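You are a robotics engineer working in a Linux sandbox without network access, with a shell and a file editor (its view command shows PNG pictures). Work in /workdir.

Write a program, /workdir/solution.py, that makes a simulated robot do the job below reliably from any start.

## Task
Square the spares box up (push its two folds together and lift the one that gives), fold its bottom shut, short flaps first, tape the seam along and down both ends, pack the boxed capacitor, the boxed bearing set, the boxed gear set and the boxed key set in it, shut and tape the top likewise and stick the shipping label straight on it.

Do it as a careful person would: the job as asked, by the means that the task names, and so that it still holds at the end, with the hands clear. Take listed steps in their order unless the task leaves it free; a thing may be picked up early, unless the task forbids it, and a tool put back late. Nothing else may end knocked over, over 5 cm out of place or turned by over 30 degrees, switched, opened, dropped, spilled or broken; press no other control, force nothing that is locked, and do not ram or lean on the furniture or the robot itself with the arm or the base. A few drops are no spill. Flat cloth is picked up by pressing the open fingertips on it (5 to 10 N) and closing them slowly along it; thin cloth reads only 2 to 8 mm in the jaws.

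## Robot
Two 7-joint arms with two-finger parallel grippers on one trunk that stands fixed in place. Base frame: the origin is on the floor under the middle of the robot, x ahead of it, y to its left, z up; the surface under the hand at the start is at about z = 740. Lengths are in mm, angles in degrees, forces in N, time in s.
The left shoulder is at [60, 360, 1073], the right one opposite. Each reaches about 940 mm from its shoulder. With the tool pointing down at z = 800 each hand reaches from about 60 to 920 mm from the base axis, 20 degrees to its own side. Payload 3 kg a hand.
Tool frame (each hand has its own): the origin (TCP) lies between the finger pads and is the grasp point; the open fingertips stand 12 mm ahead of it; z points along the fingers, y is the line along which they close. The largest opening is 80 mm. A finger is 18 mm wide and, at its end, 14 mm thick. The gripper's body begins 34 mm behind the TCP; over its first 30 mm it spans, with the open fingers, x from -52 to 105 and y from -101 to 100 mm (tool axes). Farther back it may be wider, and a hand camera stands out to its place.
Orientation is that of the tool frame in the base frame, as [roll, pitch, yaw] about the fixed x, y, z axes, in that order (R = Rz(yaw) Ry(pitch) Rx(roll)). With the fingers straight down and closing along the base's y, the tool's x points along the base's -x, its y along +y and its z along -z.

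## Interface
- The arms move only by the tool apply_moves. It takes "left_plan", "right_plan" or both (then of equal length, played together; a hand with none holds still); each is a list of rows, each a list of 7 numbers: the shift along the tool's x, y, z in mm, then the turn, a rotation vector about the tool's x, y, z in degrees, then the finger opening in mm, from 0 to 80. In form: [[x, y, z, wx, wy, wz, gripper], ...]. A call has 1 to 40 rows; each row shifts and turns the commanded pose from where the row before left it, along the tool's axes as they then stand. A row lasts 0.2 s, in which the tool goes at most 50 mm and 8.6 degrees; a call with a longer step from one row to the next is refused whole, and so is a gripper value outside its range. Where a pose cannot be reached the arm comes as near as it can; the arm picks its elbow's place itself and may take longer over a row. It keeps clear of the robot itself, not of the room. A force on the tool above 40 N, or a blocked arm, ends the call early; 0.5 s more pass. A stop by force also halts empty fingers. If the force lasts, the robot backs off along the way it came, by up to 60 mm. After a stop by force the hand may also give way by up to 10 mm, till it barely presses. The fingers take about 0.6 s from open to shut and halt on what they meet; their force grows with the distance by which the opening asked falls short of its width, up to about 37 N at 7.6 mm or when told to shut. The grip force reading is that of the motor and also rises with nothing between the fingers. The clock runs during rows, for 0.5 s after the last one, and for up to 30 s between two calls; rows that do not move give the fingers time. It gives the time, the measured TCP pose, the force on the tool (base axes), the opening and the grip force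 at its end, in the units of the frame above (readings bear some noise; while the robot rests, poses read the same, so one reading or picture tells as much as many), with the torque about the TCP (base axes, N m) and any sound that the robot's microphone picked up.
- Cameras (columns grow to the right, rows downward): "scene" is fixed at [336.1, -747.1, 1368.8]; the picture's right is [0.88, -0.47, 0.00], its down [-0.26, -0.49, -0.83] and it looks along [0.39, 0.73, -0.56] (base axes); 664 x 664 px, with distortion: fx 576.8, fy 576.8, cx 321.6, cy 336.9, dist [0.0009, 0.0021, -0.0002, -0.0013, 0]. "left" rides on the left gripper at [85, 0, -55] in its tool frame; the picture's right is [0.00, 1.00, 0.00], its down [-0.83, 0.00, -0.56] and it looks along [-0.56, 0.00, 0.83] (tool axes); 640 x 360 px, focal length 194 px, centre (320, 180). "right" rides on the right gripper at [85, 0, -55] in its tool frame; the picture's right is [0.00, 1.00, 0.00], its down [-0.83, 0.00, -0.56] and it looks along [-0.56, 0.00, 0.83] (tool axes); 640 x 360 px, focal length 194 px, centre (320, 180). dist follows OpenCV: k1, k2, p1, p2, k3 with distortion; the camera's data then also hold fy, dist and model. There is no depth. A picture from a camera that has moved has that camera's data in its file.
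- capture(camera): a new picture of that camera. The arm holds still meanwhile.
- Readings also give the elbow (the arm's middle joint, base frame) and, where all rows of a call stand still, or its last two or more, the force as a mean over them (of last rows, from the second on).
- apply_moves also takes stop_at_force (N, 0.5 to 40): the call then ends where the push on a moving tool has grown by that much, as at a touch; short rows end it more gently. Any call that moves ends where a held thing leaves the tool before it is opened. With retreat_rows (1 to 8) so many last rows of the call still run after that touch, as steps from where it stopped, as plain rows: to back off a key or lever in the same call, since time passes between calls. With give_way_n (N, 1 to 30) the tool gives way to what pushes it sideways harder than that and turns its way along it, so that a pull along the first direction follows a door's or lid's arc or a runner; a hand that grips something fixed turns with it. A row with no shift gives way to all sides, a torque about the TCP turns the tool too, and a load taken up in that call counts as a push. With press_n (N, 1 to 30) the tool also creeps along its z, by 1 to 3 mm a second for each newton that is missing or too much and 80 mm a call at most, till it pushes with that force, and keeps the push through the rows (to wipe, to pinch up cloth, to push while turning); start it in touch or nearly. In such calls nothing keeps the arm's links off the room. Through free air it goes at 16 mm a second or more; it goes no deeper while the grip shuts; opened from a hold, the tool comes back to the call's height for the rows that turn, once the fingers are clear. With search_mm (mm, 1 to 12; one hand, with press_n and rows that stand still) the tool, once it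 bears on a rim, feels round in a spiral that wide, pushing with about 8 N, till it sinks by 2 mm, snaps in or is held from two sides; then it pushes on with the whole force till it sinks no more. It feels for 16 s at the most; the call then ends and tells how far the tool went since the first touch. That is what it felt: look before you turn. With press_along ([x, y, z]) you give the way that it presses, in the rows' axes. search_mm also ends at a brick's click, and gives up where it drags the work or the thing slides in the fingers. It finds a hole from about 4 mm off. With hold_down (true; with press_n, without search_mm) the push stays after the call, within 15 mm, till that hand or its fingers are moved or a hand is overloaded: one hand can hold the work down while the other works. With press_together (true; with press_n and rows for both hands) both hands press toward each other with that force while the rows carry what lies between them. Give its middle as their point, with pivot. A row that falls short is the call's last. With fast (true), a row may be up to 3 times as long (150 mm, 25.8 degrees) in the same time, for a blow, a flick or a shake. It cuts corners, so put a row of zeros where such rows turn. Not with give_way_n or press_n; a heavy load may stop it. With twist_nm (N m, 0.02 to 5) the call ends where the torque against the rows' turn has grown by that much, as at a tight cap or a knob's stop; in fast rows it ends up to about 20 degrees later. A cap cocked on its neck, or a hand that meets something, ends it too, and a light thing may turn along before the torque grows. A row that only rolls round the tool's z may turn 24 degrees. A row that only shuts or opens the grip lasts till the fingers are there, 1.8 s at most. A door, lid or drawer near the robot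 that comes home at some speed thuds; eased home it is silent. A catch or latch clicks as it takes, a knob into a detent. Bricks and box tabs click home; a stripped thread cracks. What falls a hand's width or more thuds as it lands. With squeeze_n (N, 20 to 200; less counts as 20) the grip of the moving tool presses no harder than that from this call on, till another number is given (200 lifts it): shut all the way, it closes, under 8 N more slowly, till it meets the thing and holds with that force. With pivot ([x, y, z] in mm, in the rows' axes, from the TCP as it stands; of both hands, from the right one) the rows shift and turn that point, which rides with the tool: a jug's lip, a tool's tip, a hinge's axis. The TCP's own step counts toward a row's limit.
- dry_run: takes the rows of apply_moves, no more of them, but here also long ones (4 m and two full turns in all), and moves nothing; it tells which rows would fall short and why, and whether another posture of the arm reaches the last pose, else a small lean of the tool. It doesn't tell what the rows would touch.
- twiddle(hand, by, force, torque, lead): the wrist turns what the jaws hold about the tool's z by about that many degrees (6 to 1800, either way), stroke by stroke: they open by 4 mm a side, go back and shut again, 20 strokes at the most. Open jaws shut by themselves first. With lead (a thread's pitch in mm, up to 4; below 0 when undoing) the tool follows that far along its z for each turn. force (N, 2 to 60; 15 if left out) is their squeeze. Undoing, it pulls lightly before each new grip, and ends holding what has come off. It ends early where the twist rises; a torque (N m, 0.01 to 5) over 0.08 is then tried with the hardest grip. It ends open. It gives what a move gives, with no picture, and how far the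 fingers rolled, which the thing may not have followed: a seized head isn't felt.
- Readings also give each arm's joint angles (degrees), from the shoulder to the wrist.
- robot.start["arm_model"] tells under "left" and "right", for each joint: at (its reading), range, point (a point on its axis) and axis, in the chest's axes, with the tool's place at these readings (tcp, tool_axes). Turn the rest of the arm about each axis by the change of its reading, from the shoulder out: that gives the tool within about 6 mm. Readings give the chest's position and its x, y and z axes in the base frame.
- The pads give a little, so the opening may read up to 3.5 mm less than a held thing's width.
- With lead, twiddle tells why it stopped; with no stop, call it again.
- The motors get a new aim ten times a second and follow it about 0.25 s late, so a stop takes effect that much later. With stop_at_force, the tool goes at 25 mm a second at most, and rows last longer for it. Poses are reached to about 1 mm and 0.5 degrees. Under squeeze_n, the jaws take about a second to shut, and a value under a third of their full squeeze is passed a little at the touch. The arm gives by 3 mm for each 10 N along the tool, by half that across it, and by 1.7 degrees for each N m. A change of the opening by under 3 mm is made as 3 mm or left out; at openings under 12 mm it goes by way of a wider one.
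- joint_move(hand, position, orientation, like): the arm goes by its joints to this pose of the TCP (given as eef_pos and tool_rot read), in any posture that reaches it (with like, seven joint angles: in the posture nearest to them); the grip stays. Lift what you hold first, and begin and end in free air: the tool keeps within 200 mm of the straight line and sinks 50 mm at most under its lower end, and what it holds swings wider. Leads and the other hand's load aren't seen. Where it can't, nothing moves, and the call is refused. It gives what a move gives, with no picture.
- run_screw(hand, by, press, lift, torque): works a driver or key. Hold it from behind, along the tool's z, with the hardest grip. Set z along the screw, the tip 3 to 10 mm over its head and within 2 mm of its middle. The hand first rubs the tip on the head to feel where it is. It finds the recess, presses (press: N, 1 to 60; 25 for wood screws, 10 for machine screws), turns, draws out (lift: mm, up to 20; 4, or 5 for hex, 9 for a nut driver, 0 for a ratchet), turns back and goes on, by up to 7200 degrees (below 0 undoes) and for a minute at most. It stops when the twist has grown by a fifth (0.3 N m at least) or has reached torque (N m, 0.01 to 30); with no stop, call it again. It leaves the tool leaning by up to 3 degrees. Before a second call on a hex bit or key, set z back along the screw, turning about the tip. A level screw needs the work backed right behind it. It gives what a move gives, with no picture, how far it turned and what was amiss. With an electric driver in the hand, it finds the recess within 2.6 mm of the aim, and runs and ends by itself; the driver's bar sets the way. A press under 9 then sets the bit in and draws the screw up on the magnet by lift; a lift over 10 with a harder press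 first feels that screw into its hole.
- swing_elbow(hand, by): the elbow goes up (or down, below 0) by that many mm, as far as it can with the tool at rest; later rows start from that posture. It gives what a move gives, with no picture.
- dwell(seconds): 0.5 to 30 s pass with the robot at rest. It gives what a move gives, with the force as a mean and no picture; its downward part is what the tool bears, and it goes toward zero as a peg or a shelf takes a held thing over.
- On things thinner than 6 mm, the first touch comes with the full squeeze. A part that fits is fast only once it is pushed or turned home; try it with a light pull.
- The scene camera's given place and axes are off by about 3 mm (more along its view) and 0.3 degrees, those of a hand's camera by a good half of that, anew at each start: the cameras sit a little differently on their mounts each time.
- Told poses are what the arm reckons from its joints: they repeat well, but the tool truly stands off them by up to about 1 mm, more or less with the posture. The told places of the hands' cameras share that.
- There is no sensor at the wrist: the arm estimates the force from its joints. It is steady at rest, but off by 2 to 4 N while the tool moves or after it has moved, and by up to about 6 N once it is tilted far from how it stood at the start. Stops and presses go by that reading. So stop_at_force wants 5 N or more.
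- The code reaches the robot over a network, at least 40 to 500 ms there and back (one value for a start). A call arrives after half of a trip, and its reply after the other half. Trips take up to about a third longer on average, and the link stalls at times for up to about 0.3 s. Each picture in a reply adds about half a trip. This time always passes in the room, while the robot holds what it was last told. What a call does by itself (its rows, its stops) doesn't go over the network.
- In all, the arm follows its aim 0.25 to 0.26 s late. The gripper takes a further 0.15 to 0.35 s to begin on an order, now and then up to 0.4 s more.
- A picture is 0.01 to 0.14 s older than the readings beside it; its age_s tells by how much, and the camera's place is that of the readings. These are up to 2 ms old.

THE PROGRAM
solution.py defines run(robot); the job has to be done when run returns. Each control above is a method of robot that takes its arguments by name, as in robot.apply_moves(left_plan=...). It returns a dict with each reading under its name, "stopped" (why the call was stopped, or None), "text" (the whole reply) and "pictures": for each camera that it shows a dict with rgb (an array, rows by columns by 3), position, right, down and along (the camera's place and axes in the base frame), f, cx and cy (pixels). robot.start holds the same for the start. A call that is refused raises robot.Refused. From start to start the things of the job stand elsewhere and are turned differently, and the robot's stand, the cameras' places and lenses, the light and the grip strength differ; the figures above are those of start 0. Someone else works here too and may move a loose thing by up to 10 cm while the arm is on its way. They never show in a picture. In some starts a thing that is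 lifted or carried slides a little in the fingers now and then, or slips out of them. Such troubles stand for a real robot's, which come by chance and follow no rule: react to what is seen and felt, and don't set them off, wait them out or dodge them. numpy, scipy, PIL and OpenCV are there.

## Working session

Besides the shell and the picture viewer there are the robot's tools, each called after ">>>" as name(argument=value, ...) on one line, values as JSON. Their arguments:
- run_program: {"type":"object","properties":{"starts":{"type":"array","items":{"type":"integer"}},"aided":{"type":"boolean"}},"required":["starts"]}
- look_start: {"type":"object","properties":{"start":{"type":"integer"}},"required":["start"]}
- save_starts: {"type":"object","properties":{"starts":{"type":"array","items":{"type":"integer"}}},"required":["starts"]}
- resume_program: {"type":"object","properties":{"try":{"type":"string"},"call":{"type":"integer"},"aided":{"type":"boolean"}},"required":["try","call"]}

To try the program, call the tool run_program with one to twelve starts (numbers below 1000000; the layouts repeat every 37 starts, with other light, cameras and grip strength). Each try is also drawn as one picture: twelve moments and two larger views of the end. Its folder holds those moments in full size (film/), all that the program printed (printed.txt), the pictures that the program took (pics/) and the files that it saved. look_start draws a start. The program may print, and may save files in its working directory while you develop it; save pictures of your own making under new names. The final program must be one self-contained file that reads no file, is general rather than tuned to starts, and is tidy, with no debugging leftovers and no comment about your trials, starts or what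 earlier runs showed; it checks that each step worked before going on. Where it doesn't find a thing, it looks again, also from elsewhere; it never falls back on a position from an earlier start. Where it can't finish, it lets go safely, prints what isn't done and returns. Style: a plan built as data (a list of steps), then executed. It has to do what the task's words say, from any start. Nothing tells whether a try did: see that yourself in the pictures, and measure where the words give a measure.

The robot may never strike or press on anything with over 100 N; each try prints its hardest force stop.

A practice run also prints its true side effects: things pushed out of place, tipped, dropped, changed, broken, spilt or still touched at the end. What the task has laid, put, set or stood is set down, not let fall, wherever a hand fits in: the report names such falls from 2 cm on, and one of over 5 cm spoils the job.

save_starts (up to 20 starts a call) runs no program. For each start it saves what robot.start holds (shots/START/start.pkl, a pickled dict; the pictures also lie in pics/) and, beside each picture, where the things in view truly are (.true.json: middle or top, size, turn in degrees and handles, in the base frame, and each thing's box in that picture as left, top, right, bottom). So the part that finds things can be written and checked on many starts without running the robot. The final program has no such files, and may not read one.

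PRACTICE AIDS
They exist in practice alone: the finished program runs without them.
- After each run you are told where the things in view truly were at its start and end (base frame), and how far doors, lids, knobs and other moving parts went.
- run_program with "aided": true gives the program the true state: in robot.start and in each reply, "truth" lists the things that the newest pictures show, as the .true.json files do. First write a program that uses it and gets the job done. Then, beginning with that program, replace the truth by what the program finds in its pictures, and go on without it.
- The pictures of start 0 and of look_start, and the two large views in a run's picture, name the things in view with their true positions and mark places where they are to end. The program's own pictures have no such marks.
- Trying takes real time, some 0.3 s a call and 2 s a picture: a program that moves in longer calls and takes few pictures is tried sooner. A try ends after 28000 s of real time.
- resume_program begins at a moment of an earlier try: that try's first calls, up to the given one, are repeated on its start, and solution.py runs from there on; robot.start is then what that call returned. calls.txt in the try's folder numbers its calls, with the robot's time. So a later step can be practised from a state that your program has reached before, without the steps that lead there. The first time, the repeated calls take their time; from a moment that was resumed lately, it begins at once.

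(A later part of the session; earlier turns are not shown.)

```bash
cd /workdir && cat src/40_arms.py src/50_scene.py
```

```text
# ---------------------------------------------------------------------------- moving
# A waypoint is (TCP position, tool axes, finger opening or None to keep it).

def angle_between(axes, other):
    return np.degrees(Rotation.from_matrix(axes.T @ other).magnitude())


def pieces(start, goal, step, spin):
    """Into how many pieces the way between two waypoints falls, at most step mm and spin degrees each."""
    return int(max(np.linalg.norm(goal[0] - start[0]) / step, angle_between(start[1], goal[1]) / spin) - 1e-6) + 1


def span(hand, position, fingers):
    """How far the wrist is from the shoulder, for a place of the TCP and a direction of the fingers."""
    offset = position - SHOULDER[hand]
    ahead = offset @ fingers
    return np.hypot(np.linalg.norm(offset - ahead * fingers) - 88, ahead - 207)


def reachable(hand, waypoint):
    """A waypoint, shifted toward the shoulder or away from it into easy reach."""
    position, axes, opening = waypoint
    outward = unit((position - 207 * axes[:, 2] - SHOULDER[hand]) * (1, 1, 0))
    for _ in range(3):
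        length = span(hand, position, axes[:, 2])
        position = position + outward * (np.clip(length, NEAR, FAR) - length)
    return position, axes, opening


class ArmModel:
    """Kinematics of one arm, to choose postures that leave room in every joint."""

    EASY, LEEWAY = np.array([10, 10, 5, 120, 0, 65, -45]), np.array([80, 60, 60, 80, 120, 100, 200])
    USUAL = [(10, 10, 5, 120, 0, 65, roll) for roll in (20, -70, -160, 100)]
    UNUSUAL = [(10 - out, 30, out, 120, wrist, 30, roll)
               for out, wrist, roll in product((-40, 0, 40), (-120, 0, 120), (-150, -40, 70))]

    def __init__(self, start, hand):
        model, chest = start["arm_model"][hand], np.array(start["chest position"])
        self.zero, (self.low, self.high) = np.array(model["at"]), np.array(model["range"]).T
        self.points, self.axes = model["point"] + chest, unit(np.array(model["axis"]))
        self.tcp, self.tool = model["tcp"] + chest, np.array(model["tool_axes"]).T

    def forward(self, joints):
        """Tool position and axes, their Jacobian, and the places of the joints."""
        turns = Rotation.from_rotvec(self.axes * (joints - self.zero)[:, None], degrees=True).as_matrix()
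        rotation, shift, points, axes = np.eye(3), np.zeros(3), [], []
        for point, axis, own in zip(self.points, self.axes, turns):
            points.append(rotation @ point + shift)
            axes.append(rotation @ axis)
            shift, rotation = shift + rotation @ (point - own @ point), rotation @ own
        tcp = rotation @ self.tcp + shift
        return tcp, rotation @ self.tool, np.hstack([np.cross(axes, tcp - points) / 300, axes]).T, points

    def solve(self, waypoint, joints, easing=20):
        """Joint angles for a waypoint near the given ones, and by how much they miss it.

        For some rounds, the joints also ease away from their ends.
        """
        for count in range(easing + 10):
            tcp, axes, jacobian, _ = self.forward(joints)
            miss = np.r_[(waypoint[0] - tcp) / 300, Rotation.from_matrix(waypoint[1] @ axes.T).as_rotvec()]
            inverse = jacobian.T @ np.linalg.inv(jacobian @ jacobian.T + 1e-4 * np.eye(6))
            relief = -0.1 * ((2 * joints - self.low - self.high) / (self.high - self.low)) ** 7 * (count < easing)
            change = inverse @ miss + relief - inverse @ jacobian @ relief
            size = np.abs(change).max()
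            joints = np.clip(joints + np.degrees(change) * min(1, 0.3 / (size + 1e-9)), self.low, self.high)
            if size < 2e-3:
                break
        return joints, 300 * np.linalg.norm(miss)

    def follow(self, joints, path):
        """Go through a path with the least motion of the joints, as the robot does.

        Returns the last joint angles, and how much the arm had to strain and how awkward it was on average.
        """
        places = list(path[:1])
        for start, goal in zip(path, path[1:]):
            twist = Rotation.from_matrix(start[1].T @ goal[1]).as_rotvec()
            places += [(start[0] + (goal[0] - start[0]) * share, start[1] @ Rotation.from_rotvec(twist * share).as_matrix())
                       for share in np.linspace(0, 1, pieces(start, goal, 45, 8) + 1)[1:]]
        strain, awkwardness = 0.0, 0.0
        for place in places:
            before, (joints, miss) = joints, self.solve(place, joints, 1)
            room = min((joints - self.low).min(), (self.high - joints).min(), joints[3] - 30)
            _, _, jacobian, points = self.forward(joints)
            from_trunk = np.linalg.norm(np.linspace(*points[3:5], 5)[:, :2], axis=1).min()
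            excesses = (10 * (miss - 1), (12 - room) / 2, (np.abs(joints - before).max() - 20) / 4, (190 - from_trunk) / 5,
                        50 * (0.15 - np.linalg.svd(jacobian, compute_uv=False)[-1]))
            strain = max(strain, np.maximum(excesses, 0).sum())
            awkwardness += np.sum(((joints - self.EASY) / self.LEEWAY) ** 2) / len(places)
            if strain > 500:
                break
        return joints, strain, awkwardness

    def effort(self, joints, way, work):
        """How hard it is to go along a way from some joint angles, and then through the waypoints of the work."""
        joints, strain, _ = self.follow(joints, way)
        return strain if strain > 500 else strain + sum(self.follow(joints, work)[1:])

    def posture(self, way, work, enough=3.0):
        """The joint angles with which to begin a way, so that it and the work take least effort; and that effort."""
        found = []
        for seeds in (self.USUAL, self.UNUSUAL):
            for seed in seeds:
                joints, miss = self.solve(way[0], np.array(seed, float))
                if all(np.abs(joints - other).max() > 15 for other, _ in found):
                    found.append((joints, self.effort(joints, way, work) if miss < 2 else 1000 + miss))
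            if any(effort < enough for _, effort in found):
                break
        return min(found, key=lambda option: option[1])


class Arms:
    """Both arms: their readings, their cameras and moves through waypoints."""

    def __init__(self, robot):
        self.robot, self.reply = robot, robot.start
        self.models = {hand: ArmModel(robot.start, hand) for hand in HANDS}
        self.grey = {hand: hand_grey(robot.start["pictures"][hand]) for hand in HANDS}
        self.aim = {hand: (*self.pose(hand), 80.0) for hand in HANDS}
        self.headroom = CLEAR

    def pose(self, hand):
        axes = Rotation.from_euler("xyz", self.reply[f"{hand}_tool_rot"], degrees=True).as_matrix()
        return np.array(self.reply[f"{hand}_eef_pos"], float), axes

    def force(self, hand):
        return np.array(self.reply[f"{hand}_ft_force"], float)

    def width(self, hand):
        return self.reply[f"{hand}_width"]

    def joints(self, hand):
        return np.array(self.reply[f"{hand}_joint angles"], float)

    def heard(self, sound):
        return sound in str(self.reply.get("heard"))

    def look(self, hand):
        return View(self.robot.capture(camera=hand)["pictures"][hand], self.grey[hand], self.width(hand))

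    def wait(self, seconds):
        self.reply = self.robot.dwell(seconds=seconds)

    def rows(self, paths, step, spin):
        """Rows that take the hands through paths of equal length, and the last waypoints."""
        now, rows = {hand: self.aim[hand] for hand in paths}, {hand: [] for hand in paths}
        for goals in zip(*paths.values()):
            count = max(pieces(now[hand], goal, step, spin) for hand, goal in zip(paths, goals))
            for hand, goal in zip(paths, goals):
                position, axes, opening = now[hand]
                opening = opening if goal[2] is None else float(goal[2])
                twist = Rotation.from_matrix(axes.T @ goal[1]).as_rotvec(degrees=True) / count
                for _ in range(count):
                    rows[hand].append([*(axes.T @ (goal[0] - position) / count).tolist(), *twist.tolist(), opening])
                    axes = axes @ Rotation.from_rotvec(twist, degrees=True).as_matrix()
                now[hand] = (goal[0], goal[1], opening)
        return rows, now

    def move(self, paths, step=45, spin=8, rest=0, **options):
        """Follow paths with at most step mm and spin degrees a row, then rest for some rows.

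        With stop_at_force it tells whether something was touched; any other stop is trouble.
        """
        rows, ends = self.rows(paths, step, spin)
        for hand in rows:
            rows[hand] += [[0.0] * 6 + [ends[hand][2]]] * rest
        for first in range(0, len(rows[hand]), 40):
            plans = {f"{hand}_plan": rows[hand][first:first + 40] for hand in rows}
            try:
                self.reply = self.robot.apply_moves(**plans, **options)
                stop, refusal = self.reply["stopped"], "out of reach" if "out of reach" in self.reply["text"] else None
            except self.robot.Refused as error:
                stop, refusal = None, error
            if stop or refusal:
                self.aim.update({hand: (*self.pose(hand), rows[hand][first][6]) for hand in paths})
                if stop and "force" in stop and "stop_at_force" in options:
                    return True
                kind = Refusal if not stop else Loss if "left the tool" in stop else Trouble
                raise kind(f"the {' and the '.join(paths)} hand stopped ({stop or refusal})")
        self.aim.update(ends)
        return False

    def go(self, hand, *waypoints, **options):
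        return self.move({hand: waypoints}, **options)

    def both(self, path, **options):
        """Move each hand through the waypoints that a function gives for it."""
        return self.move({hand: path(hand) for hand in HANDS}, **options)

    def grip(self, hands, opening, **options):
        self.move({hand: [shifted(self.aim[hand], opening=opening)] for hand in hands}, rest=2, **options)

    def over(self, hand, waypoint):
        return reachable(hand, raised(waypoint, self.headroom))

    def is_low(self, hand):
        return self.aim[hand][0][2] < TABLE + self.headroom - 3

    def rise(self, hands):
        paths = {hand: [self.over(hand, self.aim[hand])] for hand in hands if self.is_low(hand)}
        if paths:
            self.move(paths)

    def swing(self, hand, waypoint, like):
        position, axes, _ = waypoint
        try:
            self.reply = self.robot.joint_move(
                hand=hand, position=position.tolist(), like=like.tolist(),
                orientation=Rotation.from_matrix(axes).as_euler("xyz", degrees=True).tolist())
        except self.robot.Refused as refusal:
            raise Refusal(f"the {hand} arm cannot swing round ({refusal})") from None
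        arrived = not self.reply["stopped"]
        self.aim[hand] = (*((position, axes) if arrived else self.pose(hand)), self.aim[hand][2])
        if not arrived:
            raise Trouble(f"the {hand} arm stopped ({self.reply['stopped']})")

    def cross(self, goals):
        self.move({hand: [self.over(hand, self.aim[hand]), self.over(hand, goal), goal] for hand, goal in goals.items()})
        self.aim.update({hand: (self.pose(hand)[0], *self.aim[hand][1:]) for hand in goals})

    def travel(self, goals, ahead=lambda hand: []):
        """Take hands up, over everything on the table and down to their goals.

        An arm swings into another posture on the way if that suits the goal and the waypoints ahead of it better.
        Where the robot refuses the way, the hands go one by one by way of their parking places.
        """
        def plan(hand, via):
            return via, *self.models[hand].posture([via, self.over(hand, goals[hand]), goals[hand]], [goals[hand], *ahead(hand)])

        try:
            for hand, goal in goals.items():
                aim, about = self.aim[hand], angle_between(self.aim[hand][1], goal[1]) > 120
                direct = np.inf if about else self.models[hand].effort(
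                    self.joints(hand), [aim, self.over(hand, aim), self.over(hand, goal), goal], [goal, *ahead(hand)])
                if direct > 2:
                    via, joints, effort = plan(hand, self.over(hand, shifted(goal, SIDE[hand] * 70 * Y)))
                    if effort + 1 < direct:
                        self.rise(goals)
                        self.swing(hand, via, joints)
            self.cross(goals)
        except Refusal:
            for hand in goals:
                with suppress(Refusal):
                    self.go(hand, self.over(hand, self.aim[hand]), self.over(hand, (PARK[hand], *self.aim[hand][1:])))
            for hand, goal in goals.items():
                with suppress(Refusal):
                    self.swing(hand, *plan(hand, self.over(hand, (PARK[hand], *goal[1:])))[:2])
                self.cross({hand: goal})

    def travel_both(self, goal, **ahead):
        self.travel({hand: goal(hand) for hand in HANDS}, **ahead)

    def park(self, *hands):
        self.travel({hand: parked(hand) for hand in hands})

    def peer(self, goals, **ahead):
        """Pictures from some hands at their goals, or from as near to these as they come."""
        with suppress(Refusal):
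            self.travel({hand: reachable(hand, goal) for hand, goal in goals.items()}, **ahead)
        return [self.look(hand) for hand in goals]


# ---------------------------------------------------------------------------- the workbench

@dataclass(frozen=True)
class Thing:
    """Something on the table: how it looks, and where and with which hands to search for it."""
    name: str
    shape: list
    looks: object
    hands: tuple
    region: Frame
    reach: tuple
    swing: float
    footprint: tuple
    least: float


FLAT = Thing("flat box", FLAT_BOX, View.card, HANDS, Frame(630, -80, 0), (200, 300), 90, (370, 255), 0.5)
TRAY = Thing("picking board", BOARD, View.card, ("left",), Frame(670, 290, 0), (220, 220), 90, BOARD_SIZE[:2], 0.4)
GUN = Thing("tape gun", GUN_RED, View.red, ("right",), Frame(630, -450, 0), (200, 200), 60, (307, 130), 0.45)
FEEDER = Thing("label", LABEL, View.label, HANDS, Frame(840, -290, 0), (170, 210), 50, (150, 125, 15), 0.6)


@dataclass(frozen=True)
class Carton:
    """How a boxed part lies: its length, width and height so, and the height of what it lies on."""
    size: tuple
    foot: float

    @property
    def shape(self):
        return cuboid(*self.size[:2], self.foot, self.foot + self.size[2])


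@dataclass(frozen=True)
class Load:
    """What a hand carries: how wide it is, and the waypoint at which it can be put back, if any."""
    width: float
    home: tuple = None


class Bench:
    """What is known about the table and the things on it."""

    def __init__(self, robot):
        self.arms = Arms(robot)
        self.edge = None
        self.places = {}
        self.box, self.stance, self.form = None, LYING, Form(0)
        self.station, self.views = None, []
        self.gun_home, self.gun_leeway, self.weakness = None, 32.0, 0.0
        self.loads, self.neighbours, self.handled, self.stowed = {}, [], set(), set()

    @property
    def mid(self):
        return self.stance.mid(self.form)

    def holds(self, hand):
        return hand in self.loads and abs(self.arms.width(hand) + 1 - self.loads[hand].width) < 5

    def clearance(self, hand, waypoint, joints):
        """How far a hand at a waypoint and its forearm stay from the standing box."""
        forearm = np.linspace(*self.arms.models[hand].forward(joints)[3][3:5], 5)
        balls = self.box.local(np.vstack([waypoint[0] + HAND[:, :3] @ waypoint[1].T, forearm]))
        corners = np.vstack(self.stance.shape(self.form))
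        beyond = np.maximum(np.maximum(balls - corners.max(axis=0), corners.min(axis=0) - balls), 0)
        return (np.linalg.norm(beyond, axis=1) - np.r_[HAND[:, 3], np.full(5, FOREARM)]).min()

    def easiest(self, hand, options):
        """Of some (waypoint, cost), the waypoint that suits the arm and spares the box best, and its clearance."""
        rated = []
        for waypoint, cost in options:
            joints, effort = self.arms.models[hand].posture([waypoint], [waypoint], np.inf)
            clearance = self.clearance(hand, waypoint, joints)
            rated.append((waypoint, clearance, -effort - 10 * max(0, effort - 4) - cost - max(0, 15 - clearance)))
        return best(rated)[:2]

    def take(self, hand, name, way, load, squeeze):
        """Lead the open hand through some waypoints and shut it on a thing."""
        if self.arms.go(hand, *way, step=5, stop_at_force=9):
            raise Trouble(f"the hand met the {name} instead of taking it")
        self.arms.grip([hand], 0, squeeze_n=squeeze)
        self.loads[hand] = load
        if not self.holds(hand):
            raise Trouble(f"the hand missed the {name}")

    def release(self, hand, gap):
        self.arms.grip([hand], min(80, self.loads[hand].width + gap), squeeze_n=200)
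        del self.loads[hand]

    def put_back(self, hand):
        """Set what a hand carries down where it belongs, and draw the hand clear."""
        arms, home = self.arms, self.loads[hand].home
        arms.go(hand, shifted(home, 150 * Z), spin=6, step=35)
        arms.go(hand, shifted(home, 25 * Z), step=20)
        arms.go(hand, shifted(home, -4 * Z), step=3, stop_at_force=8)
        self.release(hand, 30)
        arms.go(hand, backed(home, 70), step=20)

    def carry_back(self, hand):
        home = self.loads[hand].home
        self.arms.travel({hand: reachable(hand, raised(home, 400))}, ahead=lambda _: [home])
        self.put_back(hand)

    def views_from(self, x, y, height):
        """Pictures from both hands, with their cameras toward the robot."""
        goals = {hand: (np.array([x, y + SIDE[hand] * 240, TABLE + height]), tool(-Z, -X), 80) for hand in HANDS}
        return dict(zip(HANDS, self.arms.peer(goals)))

    def views_of(self, frame, height, hands=HANDS):
        """Pictures of a place from its left and from its right."""
        self.views = self.arms.peer({hand: (frame.at(up=height) + SIDE[hand] * 125 * Y - 25 * X, tool(-Z, SIDE[hand] * Y), 80)
                                     for hand in hands})
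        return self.views

    def search(self, things):
        """Find things from high up, from one place after the other until all are seen."""
        for x, y in LOOKOUTS:
            views = self.views_from(x, y, 410)
            self.edge = self.edge or np.mean([table_edge(view) for view in views.values()])
            for thing in list(things):
                evidence = [(views[hand], thing.looks(views[hand])) for hand in thing.hands]
                frame, quality = fit(evidence, thing.shape, thing.region, thing.reach, thing.swing, 12)
                if quality > thing.least:
                    self.places[thing.name] = frame
                    things = [other for other in things if other is not thing]
            if not things:
                return
        raise Trouble("not found: " + ", ".join(thing.name for thing in things))

    def see(self, thing, hand, path):
        """Look closely at a thing. For a place of it, path gives the waypoint to look from and those that follow."""
        for _ in range(4):
            guess = self.places[thing.name]
            first, *rest = path(guess)
            evidence = [(view, thing.looks(view)) for view in self.arms.peer({hand: first}, ahead=lambda _: rest)]
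            frame, quality = fit(evidence, thing.shape, guess, (120, 120), 45, 8)
            if quality < thing.least:
                self.search([thing])
                continue
            self.places[thing.name] = frame = refine(evidence, lambda: thing.shape, frame, spacing=5)[0]
            if frame.distance(guess) < 20 and abs(frame.yaw - guess.yaw) < 12:
                return frame
        raise Trouble(f"the {thing.name} is not to be seen")

    def find_part(self, view, part, least):
        """The carton and its place that fit a view best, or None. It may lie on any face, on or off the board."""
        evidence, (length, width, height) = [(view, view.carton(part.colour))], part.size
        board, found = self.places[TRAY.name], [(None, least)]
        for blob in blobs(view, view.tinted(part.colour), 35, 50)[:5]:
            if (span("left", blob, -Z) > 860 or self.box.holds(blob, 2 * HALF_LONG + 40, 2 * HALF_WIDE + 20)
                    or self.places[GUN.name].holds(blob, *GUN.footprint)):
                continue
            foot = BOARD_SIZE[2] * board.holds(blob, BOARD_SIZE[0] + 20, BOARD_SIZE[1] + 20)
            for size, yaw in product((part.size, (length, height, width), (width, height, length)), (0, 90)):
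                carton = Carton(size, foot)
                place, sharpness = fit(evidence, carton.shape, Frame(*blob[:2], yaw), (40, 40), 45, 7)
                place, _, quality = refine(evidence, lambda: carton.shape, place, spacing=4)
                found.append(((carton, place), sharpness * quality * (1 if size == part.size else 0.85)))
        return best(found)[0]

    def see_part(self, part, stance):
        """Search for a boxed part, then look at it and its neighbours from the waypoint that stance gives for it.

        One that is nowhere on the table may have slipped into the box.
        """
        board, others = self.places[TRAY.name], [other for other in PARTS if other not in self.stowed | {part}]
        self.stowed.discard(part)
        for x, y, height in ((board.x - 60, board.y, 190), (board.x - 90, board.y, 340), (470, 230, 380), (520, -20, 380)):
            goal, guess = (np.array([x, y, TABLE + height]), tool(-Z, -X), 80), None
            for _ in range(4):
                view, = self.arms.peer({"left": goal})
                found = self.find_part(view, part, 0.36 if guess else 0.15)
                if not found:
                    break
                self.neighbours = [neighbour for neighbour in (self.find_part(view, other, 0.25) for other in others)
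                                   if neighbour and neighbour[1].distance(found[1]) > 25]
                if guess and found[1].distance(guess) < 25:
                    return found
                goal, guess = stance(*found), found[1]
        self.stowed.add(part)
        raise Trouble(f"the {part.name} is not to be seen")

    def room(self, points):
        """How far some points stay from the neighbours of the part that was seen last, as seen from above."""
        return min((np.linalg.norm(np.maximum(2 * np.abs(place.local(point)[:2]) - carton.size[:2], 0)) / 2
                    for point in points for carton, place in self.neighbours), default=np.inf)

    def see_flat_box(self):
        """Look at the flat box; u comes to point from the fold that lies on the table to the other."""
        for _ in range(3):
            guess = self.places[FLAT.name]
            views = self.views_of(guess, CLEAR)
            evidence = [(view, view.card()) for view in views]
            box, quality = fit(evidence, FLAT_BOX, guess, (130, 130), 90, 14)
            if quality < FLAT.least:
                self.search([FLAT])
                continue
            box = refine(evidence, lambda: FLAT_BOX, box)[0]
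            self.places[FLAT.name] = self.box = box.moved(by=180 * (slot_side(views, box) < 0))
            if box.distance(guess) < 50:
                return self.box
        raise Trouble("the flat box is not to be seen")

    def see_box(self, hands=HANDS, stance=None, **angles):
        """Look at the opened box.

        The keywords give the angles to try for what has changed in its form, and a new stance that it may be in.
        """
        forms = [replace(Form() if stance else self.form, **dict(zip(angles, values))) for values in product(*angles.values())]
        states = [(stance or self.stance, form) for form in forms] + [(self.stance, self.form)] * bool(stance)
        for _ in range(3):
            guess = self.box
            evidence = [(view, view.card()) for view in self.views_of(guess, 370, hands)]
            for search in ((24, 9, 6), (130, 90, 14)):
                *state, quality = best(match(evidence, *state, guess, *search) for state in states)
                if quality > 0.55:
                    break
            else:
                break
            self.box, self.stance, self.form = state
            if self.box.distance(guess) < 50:
                return self.form
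        raise Trouble("the box is not where, or not as, it should be")

    def watch_box(self, hand):
        """See with one hand whether the box is still where it was, and park that hand."""
        box, form = self.box, self.form
        self.see_box([hand])
        self.form = form
        if self.box.distance(box) < 9 and abs(self.box.yaw - box.yaw) < 4:
            self.box = box
        self.arms.park(hand)

    def roomiest(self, x, yaws, oblongs, work, keep_free=(), turns=(0,)):
        """A place for the box, if possible at x and the first of some yaws, with room and within easy reach.

        oblongs (length, width) about the box have to be free, also while it passes through some turns.
        work lists (hand, place of the TCP, direction of the fingers) about it.
        """
        things = np.vstack([self.places[thing.name].place(border(*thing.footprint)) for thing in (TRAY, GUN, FEEDER)])
        obstacles = np.vstack([things, *keep_free])
        halves = np.array(oblongs)[:, None] / 2

        def merit(frame):
            rooms = np.min([(np.abs(frame.moved(by=angle).local(obstacles)[:, :2]) - halves).max(axis=2).min(axis=0)
                            for angle in turns], axis=0)
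            room, collision = rooms.min(), -min(rooms[:len(things)].min(), 0)
            overhang = self.edge - frame.place(rectangle(2 * HALF_LONG, 2 * HALF_WIDE, 0))[:, 0].min()
            strain = 0.0
            for hand, place, fingers in work:
                position, fingers = frame.place(place), unit(frame.place(fingers) - frame.at())
                length, from_trunk = span(hand, position, fingers), np.linalg.norm((position - 207 * fingers)[:2])
                strain += max(length - FAR, NEAR - length, 0) + max(190 - from_trunk, 0) + 0.01 * length
            return (0.4 * min(room, 45) + 3 * min(room - 8, 0) - 3 * collision - strain
                    - 0.5 * max(overhang + 12, 0) - 0.1 * abs(frame.x - x) - 0.3 * abs(frame.yaw - yaws[0]))

        xs = max(self.edge + 65, 500) + np.arange(0, 170, 15)
        return max((Frame(*values) for values in product(xs, range(-270, 170, 15), yaws)), key=merit)

    def flat_spot(self, box):
        """Where the flat box can be pushed open and stood up, turned toward that as far as it can be at one go."""
        yaw = box.yaw + np.clip(-90 - box.yaw, -80, 80)
        work = [("left", (-47, -170, 150), (0, 4, -1)), ("left", (-92, 77, 250), -Z)] if yaw == -90 else [("left", Z, -Z)]
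        return self.roomiest(590, [yaw], [(380, 255), (440, 100)], work, turns=steps(box.yaw - yaw, 0, 15))

    def spot(self, lengthwise):
        """Where the standing box has room for the work on it, lengthwise or crosswise to the robot."""
        if not lengthwise:
            return self.roomiest(560, [-90], [(300, 200), (420, 60)], [("left", (-92, 77, 250), -Z), ("right", (92, -77, 250), -Z)])
        mid, weak, yaws = self.mid, self.weakness, [0, -5, -10, -15]
        work = [("right", (207, 0, mid + 195), Y), ("right", (-262 - 24 * weak, 0, mid + 190 - 50 * weak), Y),
                ("left", (20, 57, mid + 60), (0, -2, -3)), ("left", (0, 48, mid + 150), -Z)]
        if self.stance == BOTTOM_UP:
            return self.roomiest(600, yaws, [(290, 170), (150, 400)], work)
        peeling = self.places[FEEDER.name].place(border(180, 145, -140, 42))
        return self.roomiest(600, yaws, [(250, 190), (420, 60)], work + [("left", (48, -22, 120), (0, -2, -3))], [peeling])

    def packing_spot(self, stray):
        gripping = [self.places[TRAY.name].place(border(BOARD_SIZE[0] + 100, BOARD_SIZE[1] + 100))]
        if stray:
            gripping += [stray.place(disc((0, 0), radius, 0)) for radius in (60, 170)]
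        return self.roomiest(560, [PACKING_YAW], [(227, 170)], [("left", (17, -16, 55), (-1, 0, -4))], gripping)


def survey(bench):
    bench.search([FLAT, TRAY, GUN, FEEDER])


def is_surveyed(bench):
    return all(thing.name in bench.places for thing in (FLAT, TRAY, GUN, FEEDER))
```

```bash
cd /workdir && cat src/60_box.py src/70_flaps.py
```

```text
# ---------------------------------------------------------------------------- squaring the box up

def drag_flat_box(arms, box, goal):
    """Press the flat box with both hands, slide it to a place and turn it there."""
    line = Frame(box.x, box.y, -90 - (goal.yaw - box.yaw) / 2)
    there = Frame(goal.x, goal.y, line.yaw)

    def press(frame, hand, height):
        outward, lean = -SIDE[hand] * frame.u, 12 * ramp(span(hand, line.at(up=50), -Z), 690, 740)
        return tips_at(frame.at(0, -45, height) + 100 * outward, leaning(outward, lean), outward, 40)

    arms.travel_both(lambda hand: press(line, hand, 90))
    arms.both(lambda hand: [press(line, hand, 20)], step=25)
    arms.both(lambda hand: [press(line, hand, 6)], step=4, rest=1)
    path = [there.moved(by=angle) for angle in steps(0, goal.yaw - box.yaw, 6)]
    arms.both(lambda hand: [press(frame, hand, 6) for frame in path], step=14)
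    arms.both(lambda hand: [press(path[-1], hand, 30)], step=15)


def place_flat_box(bench):
    """Bring the flat box to lie across the table, bottom flaps toward the robot, with room at its folds."""
    for _ in range(7):
        box = bench.see_flat_box().facing(-90, 360)
        goal = bench.flat_spot(box)
        if abs(box.yaw + 90) < 6 and box.distance(goal) < 22:
            return
        drag_flat_box(bench.arms, box, goal)
        bench.places[FLAT.name] = goal
    raise Trouble("the flat box does not follow the hands")


def fold_pushers(box, corner, roll, push):
    """Waypoints of two shut hands that hold the box by its outer folds at a corner angle.

    At roll 0 the box rests on its short wall, at 1 the folds are level, at 2 it rests on its long wall.
    """
    long, short = 2 * HALF_LONG, 2 * HALF_WIDE
    level = np.degrees(np.arctan2(long * sin(corner), short + long * cos(corner)))
    tilt = np.interp(roll, [0, 1, 2], [0, level, corner])
    foot = box.at(HALF_LONG - HALF_WIDE, 0, CARD + 1 + 2 * min(roll, 2 - roll))
    folds = {"left": foot + long * (Z * sin(corner - tilt) - box.u * cos(corner - tilt)),
             "right": foot + short * (Z * sin(tilt) + box.u * cos(tilt))}
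    inward = unit(folds["right"] - folds["left"]) * (push - 1.4 * CARD * min(1.41, 1 / cos(corner / 2)) * sin(corner / 2))
    leans = {"left": np.clip((corner - 60) * 0.5, 0, 36), "right": np.clip((corner - 90) * 0.3, 0, 10)}
    waypoints = {}
    for hand in HANDS:
        outward = -SIDE[hand] * box.u
        camera, _, fingers = tool(leaning(outward, leans[hand]), outward).T
        waypoints[hand] = tips_at(folds[hand] + SIDE[hand] * inward + 3 * fingers + 9 * camera, fingers, camera, 0)
    return waypoints


def open_box(bench):
    """Push the folds together, lift the one that gives and bend the creases past square."""
    arms = bench.arms
    place_flat_box(bench)
    box = bench.box

    def follow(states, **options):
        arms.both(lambda hand: [fold_pushers(box, *state)[hand] for state in states], **options)

    apart = fold_pushers(box, 0, 0, -11)
    arms.travel_both(lambda hand: shifted(apart[hand], 90 * Z, 0))
    arms.both(lambda hand: [shifted(apart[hand], 18 * Z)], step=25)
    if arms.both(lambda hand: [apart[hand]], step=4, stop_at_force=12):
        raise Trouble("a hand met something beside the flat box")
    follow([(0, 0, 7)], step=3, rest=2)
    follow([(corner, 0, 8) for corner in range(2, 17, 2)], step=6, rest=2)
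    follow([(corner, ramp(corner, 16, 46), 8 - 5 * ramp(corner, 16, 50)) for corner in range(18, 131, 4)], step=12)
    arms.wait(6)
    follow([(corner, 2 - ramp(corner, 40, 90), 3) for corner in range(126, 39, -4)], step=15)
    arms.both(lambda hand: [shifted(arms.aim[hand], -SIDE[hand] * 40 * box.u)], step=10)
    bench.box = box.moved(-25)


def is_open(bench):
    return bench.see_box(corner=(30, 55)).corner > 30


def pinch(box, hand, mid, opening=None, lift=0.0, corner=90.0, along=85.0, lean=0.0, spread=0.0):
    """The waypoint at which a hand holds a long flap of the standing box near its upper corner."""
    side, slant = SIDE[hand], HALF_WIDE + CARD / 2
    hinge = box.at(side * (slant * cos(corner) - along), side * slant * sin(corner), mid + LONG_HINGE)
    bend = turn(box.u, -side * spread)
    axes = bend @ tool(leaning(-side * box.u, lean), -side * box.u)
    return hinge + bend @ Z * (FLAP - 6 + lift), axes, opening


def check_pinch(arms, hands):
    for hand in hands:
        if not 1.2 < arms.width(hand) < 6:
            raise Trouble(f"the {hand} hand does not hold its flap")


def stand_box(bench):
    """Take the lying box by its upper long flap and stand it on its top flaps."""
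    arms, box, corner = bench.arms, bench.box, bench.form.corner
    goal, lying, standing = bench.spot(lengthwise=False), LYING.mid(bench.form), BOTTOM_UP.mid(bench.form)

    def hold(share, lift=0.0, opening=None):
        frame = box.toward(goal, share)
        position, axes, _ = pinch(frame, "left", 0, lift=lift, corner=corner, along=92)
        tip = turn(frame.u, 90 * (1 - share))
        height = np.interp(share, [0, 0.2, 0.8, 1], [lying, 165, 165, standing + 8])
        return frame.at(up=height) + tip @ (position - frame.at()), turn(frame.u, -14 * (1 - share)) @ tip @ axes, opening

    arms.travel({"left": shifted(hold(0, 45), 70 * Z, 45), "right": parked("right")})
    arms.go("left", hold(0, 45), step=25)
    if arms.go("left", hold(0), step=5, stop_at_force=10):
        raise Trouble("the hand met the flap instead of taking it")
    arms.grip(["left"], 0)
    check_pinch(arms, ["left"])
    arms.go("left", *[hold(share) for share in steps(0.1, 1, 0.1)], step=20, spin=5, rest=2)
    check_pinch(arms, ["left"])
    arms.go("left", shifted(hold(1), -8 * Z), step=3, rest=1)
    arms.grip(["left"], 40)
    bench.box = goal


def is_standing(bench):
    bench.see_box(stance=BOTTOM_UP, corner=(55, 75))
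    return bench.stance == BOTTOM_UP


def take_flaps(bench, ahead, **stance):
    """Pinch both long flaps of the standing box; ahead gives for each hand where it will take its flap."""
    arms, spread = bench.arms, {"left": -bench.form.left, "right": -bench.form.right}

    def hold(hand, opening=None, lift=0.0):
        return pinch(bench.box, hand, bench.mid, opening, lift, bench.form.corner, spread=max(0, spread[hand]), **stance)

    arms.travel_both(lambda hand: hold(hand, 50, 45), ahead=lambda hand: [hold(hand), *ahead(hand)])
    if arms.both(lambda hand: [hold(hand)], step=5, stop_at_force=10):
        raise Trouble("a hand met a flap instead of taking it")
    arms.grip(HANDS, 0)
    check_pinch(arms, HANDS)
    bench.weakness = 1 - ramp(arms.reply["right_gripper_force"], 22, 28)


def release_flaps(arms):
    arms.grip(HANDS, 44)
    arms.both(lambda hand: [backed(arms.aim[hand], 45)], step=25)


def square_box(bench):
    """Bend the standing box past square by its long flaps, so that it stays square."""
    arms, stance = bench.arms, {"along": 92, "lean": 15}
    start, goal, corner = bench.box, bench.spot(lengthwise=False), bench.form.corner
    farthest = 132 if corner < 90 else 75

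    def hold(box, corner, hand):
        return pinch(box, hand, bench.mid, corner=corner, **stance)

    take_flaps(bench, lambda hand: [hold(goal, farthest, hand)], **stance)
    arms.both(lambda hand: [hold(start.toward(goal, share), corner + (farthest - corner) * share, hand)
                            for share in steps(0, 1, 0.08)], step=10, rest=10)
    arms.both(lambda hand: [hold(goal, angle, hand) for angle in steps(farthest, 90, 6)], step=10, rest=2)
    release_flaps(arms)
    bench.box = goal


def is_square(bench):
    return abs(bench.see_box(corner=(70, 90)).corner - 90) < 3


def slide_box(bench, goal, spreads=()):
    """Take the standing box by its long flaps, set these upright, slide the box to a place and spread them there."""
    arms = bench.arms
    bench.box = start = bench.box.facing(-45)
    take_flaps(bench, lambda hand: [pinch(start, hand, bench.mid)] + [pinch(goal, hand, bench.mid, spread=angle)
                                                                      for angle in (0, *spreads)])
    arms.both(lambda hand: [pinch(start, hand, bench.mid, corner=bench.form.corner)], step=7, spin=5)
    arms.both(lambda hand: [pinch(start.toward(goal, share), hand, bench.mid) for share in steps(0, 1, 0.06)],
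              step=15, rest=1)
    bench.box = bench.station = goal
    for first, last in zip((0, *spreads), spreads):
        arms.both(lambda hand: [pinch(goal, hand, bench.mid, spread=angle) for angle in steps(first, last, 5)],
                  step=7, rest=12 if last > first else 1)
    release_flaps(arms)


def turn_box(bench, lengthwise):
    slide_box(bench, bench.spot(lengthwise))


def is_turned(bench, lengthwise):
    bench.see_box(right=(0, -20), left=(0, -20))
    goal = bench.spot(lengthwise)
    return abs(wrap(bench.box.yaw - goal.yaw, 180)) < 6 and bench.box.distance(goal) < 18


def settle_box(bench):
    """If the folded box has been pushed off its place, slide it back with open hands astride two opposite corners."""
    arms, start, goal = bench.arms, bench.box.facing(0), bench.station
    if start.distance(goal) < 35 and abs(start.yaw - goal.yaw) < 12:
        return

    def fork(box, hand, gap, up=-27):
        side = SIDE[hand]
        outward = side * unit(box.v - box.u)
        corner = box.at(-side * (HALF_LONG + CARD), side * (HALF_WIDE + CARD), bench.mid + LONG_HINGE + up)
        return tips_at(corner + (gap - 31) * outward, leaning(side * box.v, 20), outward, 80)

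    path = [start.toward(goal, share) for share in steps(0, 1, 0.1)]
    arms.travel_both(lambda hand: fork(start, hand, 16, 45), ahead=lambda hand: [fork(box, hand, 0) for box in path])
    if arms.both(lambda hand: [fork(start, hand, 16)], step=5, stop_at_force=10):
        raise Trouble("a hand met the box instead of going astride it")
    arms.both(lambda hand: [fork(box, hand, 2) for box in path], step=8, spin=4, rest=1)
    arms.both(lambda hand: [fork(goal, hand, 12), fork(goal, hand, 12, 60)], step=15)
    bench.box = goal
    bench.see_box()


def turn_over(bench):
    """Clamp the box between both hands, by its long walls, and roll it end over end."""
    arms, box = bench.arms, bench.box.facing(0)
    grip_height, height = 97.0, bench.mid + LID + 1

    def clamp(hand, angle, gap, lift):
        inward, camera, lean = -SIDE[hand] * box.v, turn(box.v, angle) @ -Z, 11 * cos(angle)
        up = (HALF_LONG + CARD) * sin(angle) + max(grip_height * cos(angle), (grip_height - height) * cos(angle))
        tips = box.at(up=up + lift) - inward * (HALF_WIDE + CARD + 7 * abs(sin(lean)) + gap)
        return tips_at(tips, inward * cos(lean) + camera * sin(lean), camera, 80)

    arms.travel_both(lambda hand: clamp(hand, 0, 45, 120))
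    if arms.both(lambda hand: [clamp(hand, 0, 20, 30), clamp(hand, 0, 10, 0)], step=25):
        raise Trouble("a hand met something beside the box")
    arms.both(lambda hand: [clamp(hand, 0, -4, 0)], step=4, rest=2)
    arms.both(lambda hand: [clamp(hand, angle, -4, 12) for angle in range(0, 181, 6)], step=15)
    arms.both(lambda hand: [clamp(hand, 180, -4, -2)], step=3, rest=2)
    arms.both(lambda hand: [clamp(hand, 180, 20, 0), clamp(hand, 180, 60, 200)], step=25)


def is_upright(bench):
    bench.see_box(stance=UPRIGHT)
    return bench.stance == UPRIGHT


# ---------------------------------------------------------------------------- folding

def arc(start, end, radius, clearance):
    """Places (inward, up) from a hinge for a fingertip that folds its flap through some angles."""
    return [(radius * sin(angle) - clearance * cos(angle), radius * cos(angle) + clearance * sin(angle))
            for angle in steps(start, end, 10)]


def fold_short_flaps(bench):
    """Fold both short flaps at once, well past level, so that they spring back less."""
    arms, box = bench.arms, bench.box.facing(-90)

    def tip(hand, inward, up):
        outward = -SIDE[hand] * box.u
        point = box.at(up=bench.mid + SHORT_HINGE + up) + outward * (HALF_LONG - inward)
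        return tips_at(point, leaning(outward, 48), -box.v, 0)

    arms.travel_both(lambda hand: tip(hand, -60, 110))
    arms.both(lambda hand: [tip(hand, -36, 45)], step=25)
    arms.both(lambda hand: [tip(hand, *place) for place in arc(-15, 116, 42, 10)], step=10, rest=2)
    arms.wait(15)
    arms.both(lambda hand: [tip(hand, 20, 40), tip(hand, -10, 110)], step=25)


def are_short_flaps_in(bench):
    return bench.see_box(short=(0, 65)).short > 22


def long_flap_tip(bench, hand, inward, up, lean=55, opening=50):
    """The waypoint of a hand at a place (inward, up) from the hinge of the long flap on its side."""
    outward = SIDE[hand] * bench.box.v
    point = bench.box.at(up=bench.mid + LONG_HINGE + up) + outward * (HALF_WIDE - inward)
    return tips_at(point, leaning(outward, lean), outward, opening)


def fold_right_flap(bench):
    """Hold both short flaps down with the open left hand and fold the first long flap over them."""
    arms, left, right = bench.arms, *(partial(long_flap_tip, bench, hand) for hand in HANDS)
    arms.travel({"left": left(27, 110, 0, 80), "right": right(-70, 130)})
    arms.move({"left": [left(27, 40, 0, 80)], "right": [right(-50, 58)]}, step=25)
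    arms.go("left", left(27, -10, 0, 80), step=8)
    arms.go("left", left(27, -27, 0, 80), step=4)
    arms.go("right", *[right(*place) for place in arc(-25, 85, 58, 9)], step=6, rest=2)
    arms.go("left", left(27, 110, 0, 80), step=25)
    arms.go("right", right(10, 50), right(-30, 130), step=25)


def is_right_flap_in(bench):
    return bench.see_box(short=(85,), right=(5, 45)).right > 30


def fold_left_flap(bench):
    """Back the box with the left hand, hold it by pressing the first long flap shut, and fold the second one."""
    arms, left = bench.arms, partial(long_flap_tip, bench, "left")
    right = partial(long_flap_tip, bench, "right", lean=10)
    arms.travel({"left": left(-70, 130), "right": right(35, 110)})
    arms.move({"left": [left(-50, 58), left(-25, 15)], "right": [right(35, 80), right(35, 60)]}, step=25)
    arms.go("left", left(-12, 8), step=6)
    arms.go("right", right(35, 12), step=8)
    arms.go("right", right(35, -3), step=3, rest=2)
    arms.go("left", left(-25, 30), *[left(*place) for place in arc(-10, 85, 58, 9)], left(50, 8), step=6, rest=10)
    arms.move({"left": [left(10, 50), left(-30, 130)], "right": [right(20, 60), right(-30, 130)]}, step=25)


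def is_left_flap_in(bench):
    return bench.see_box(short=(85,), right=(50,), left=(5, 28, 50)).left > 37
```

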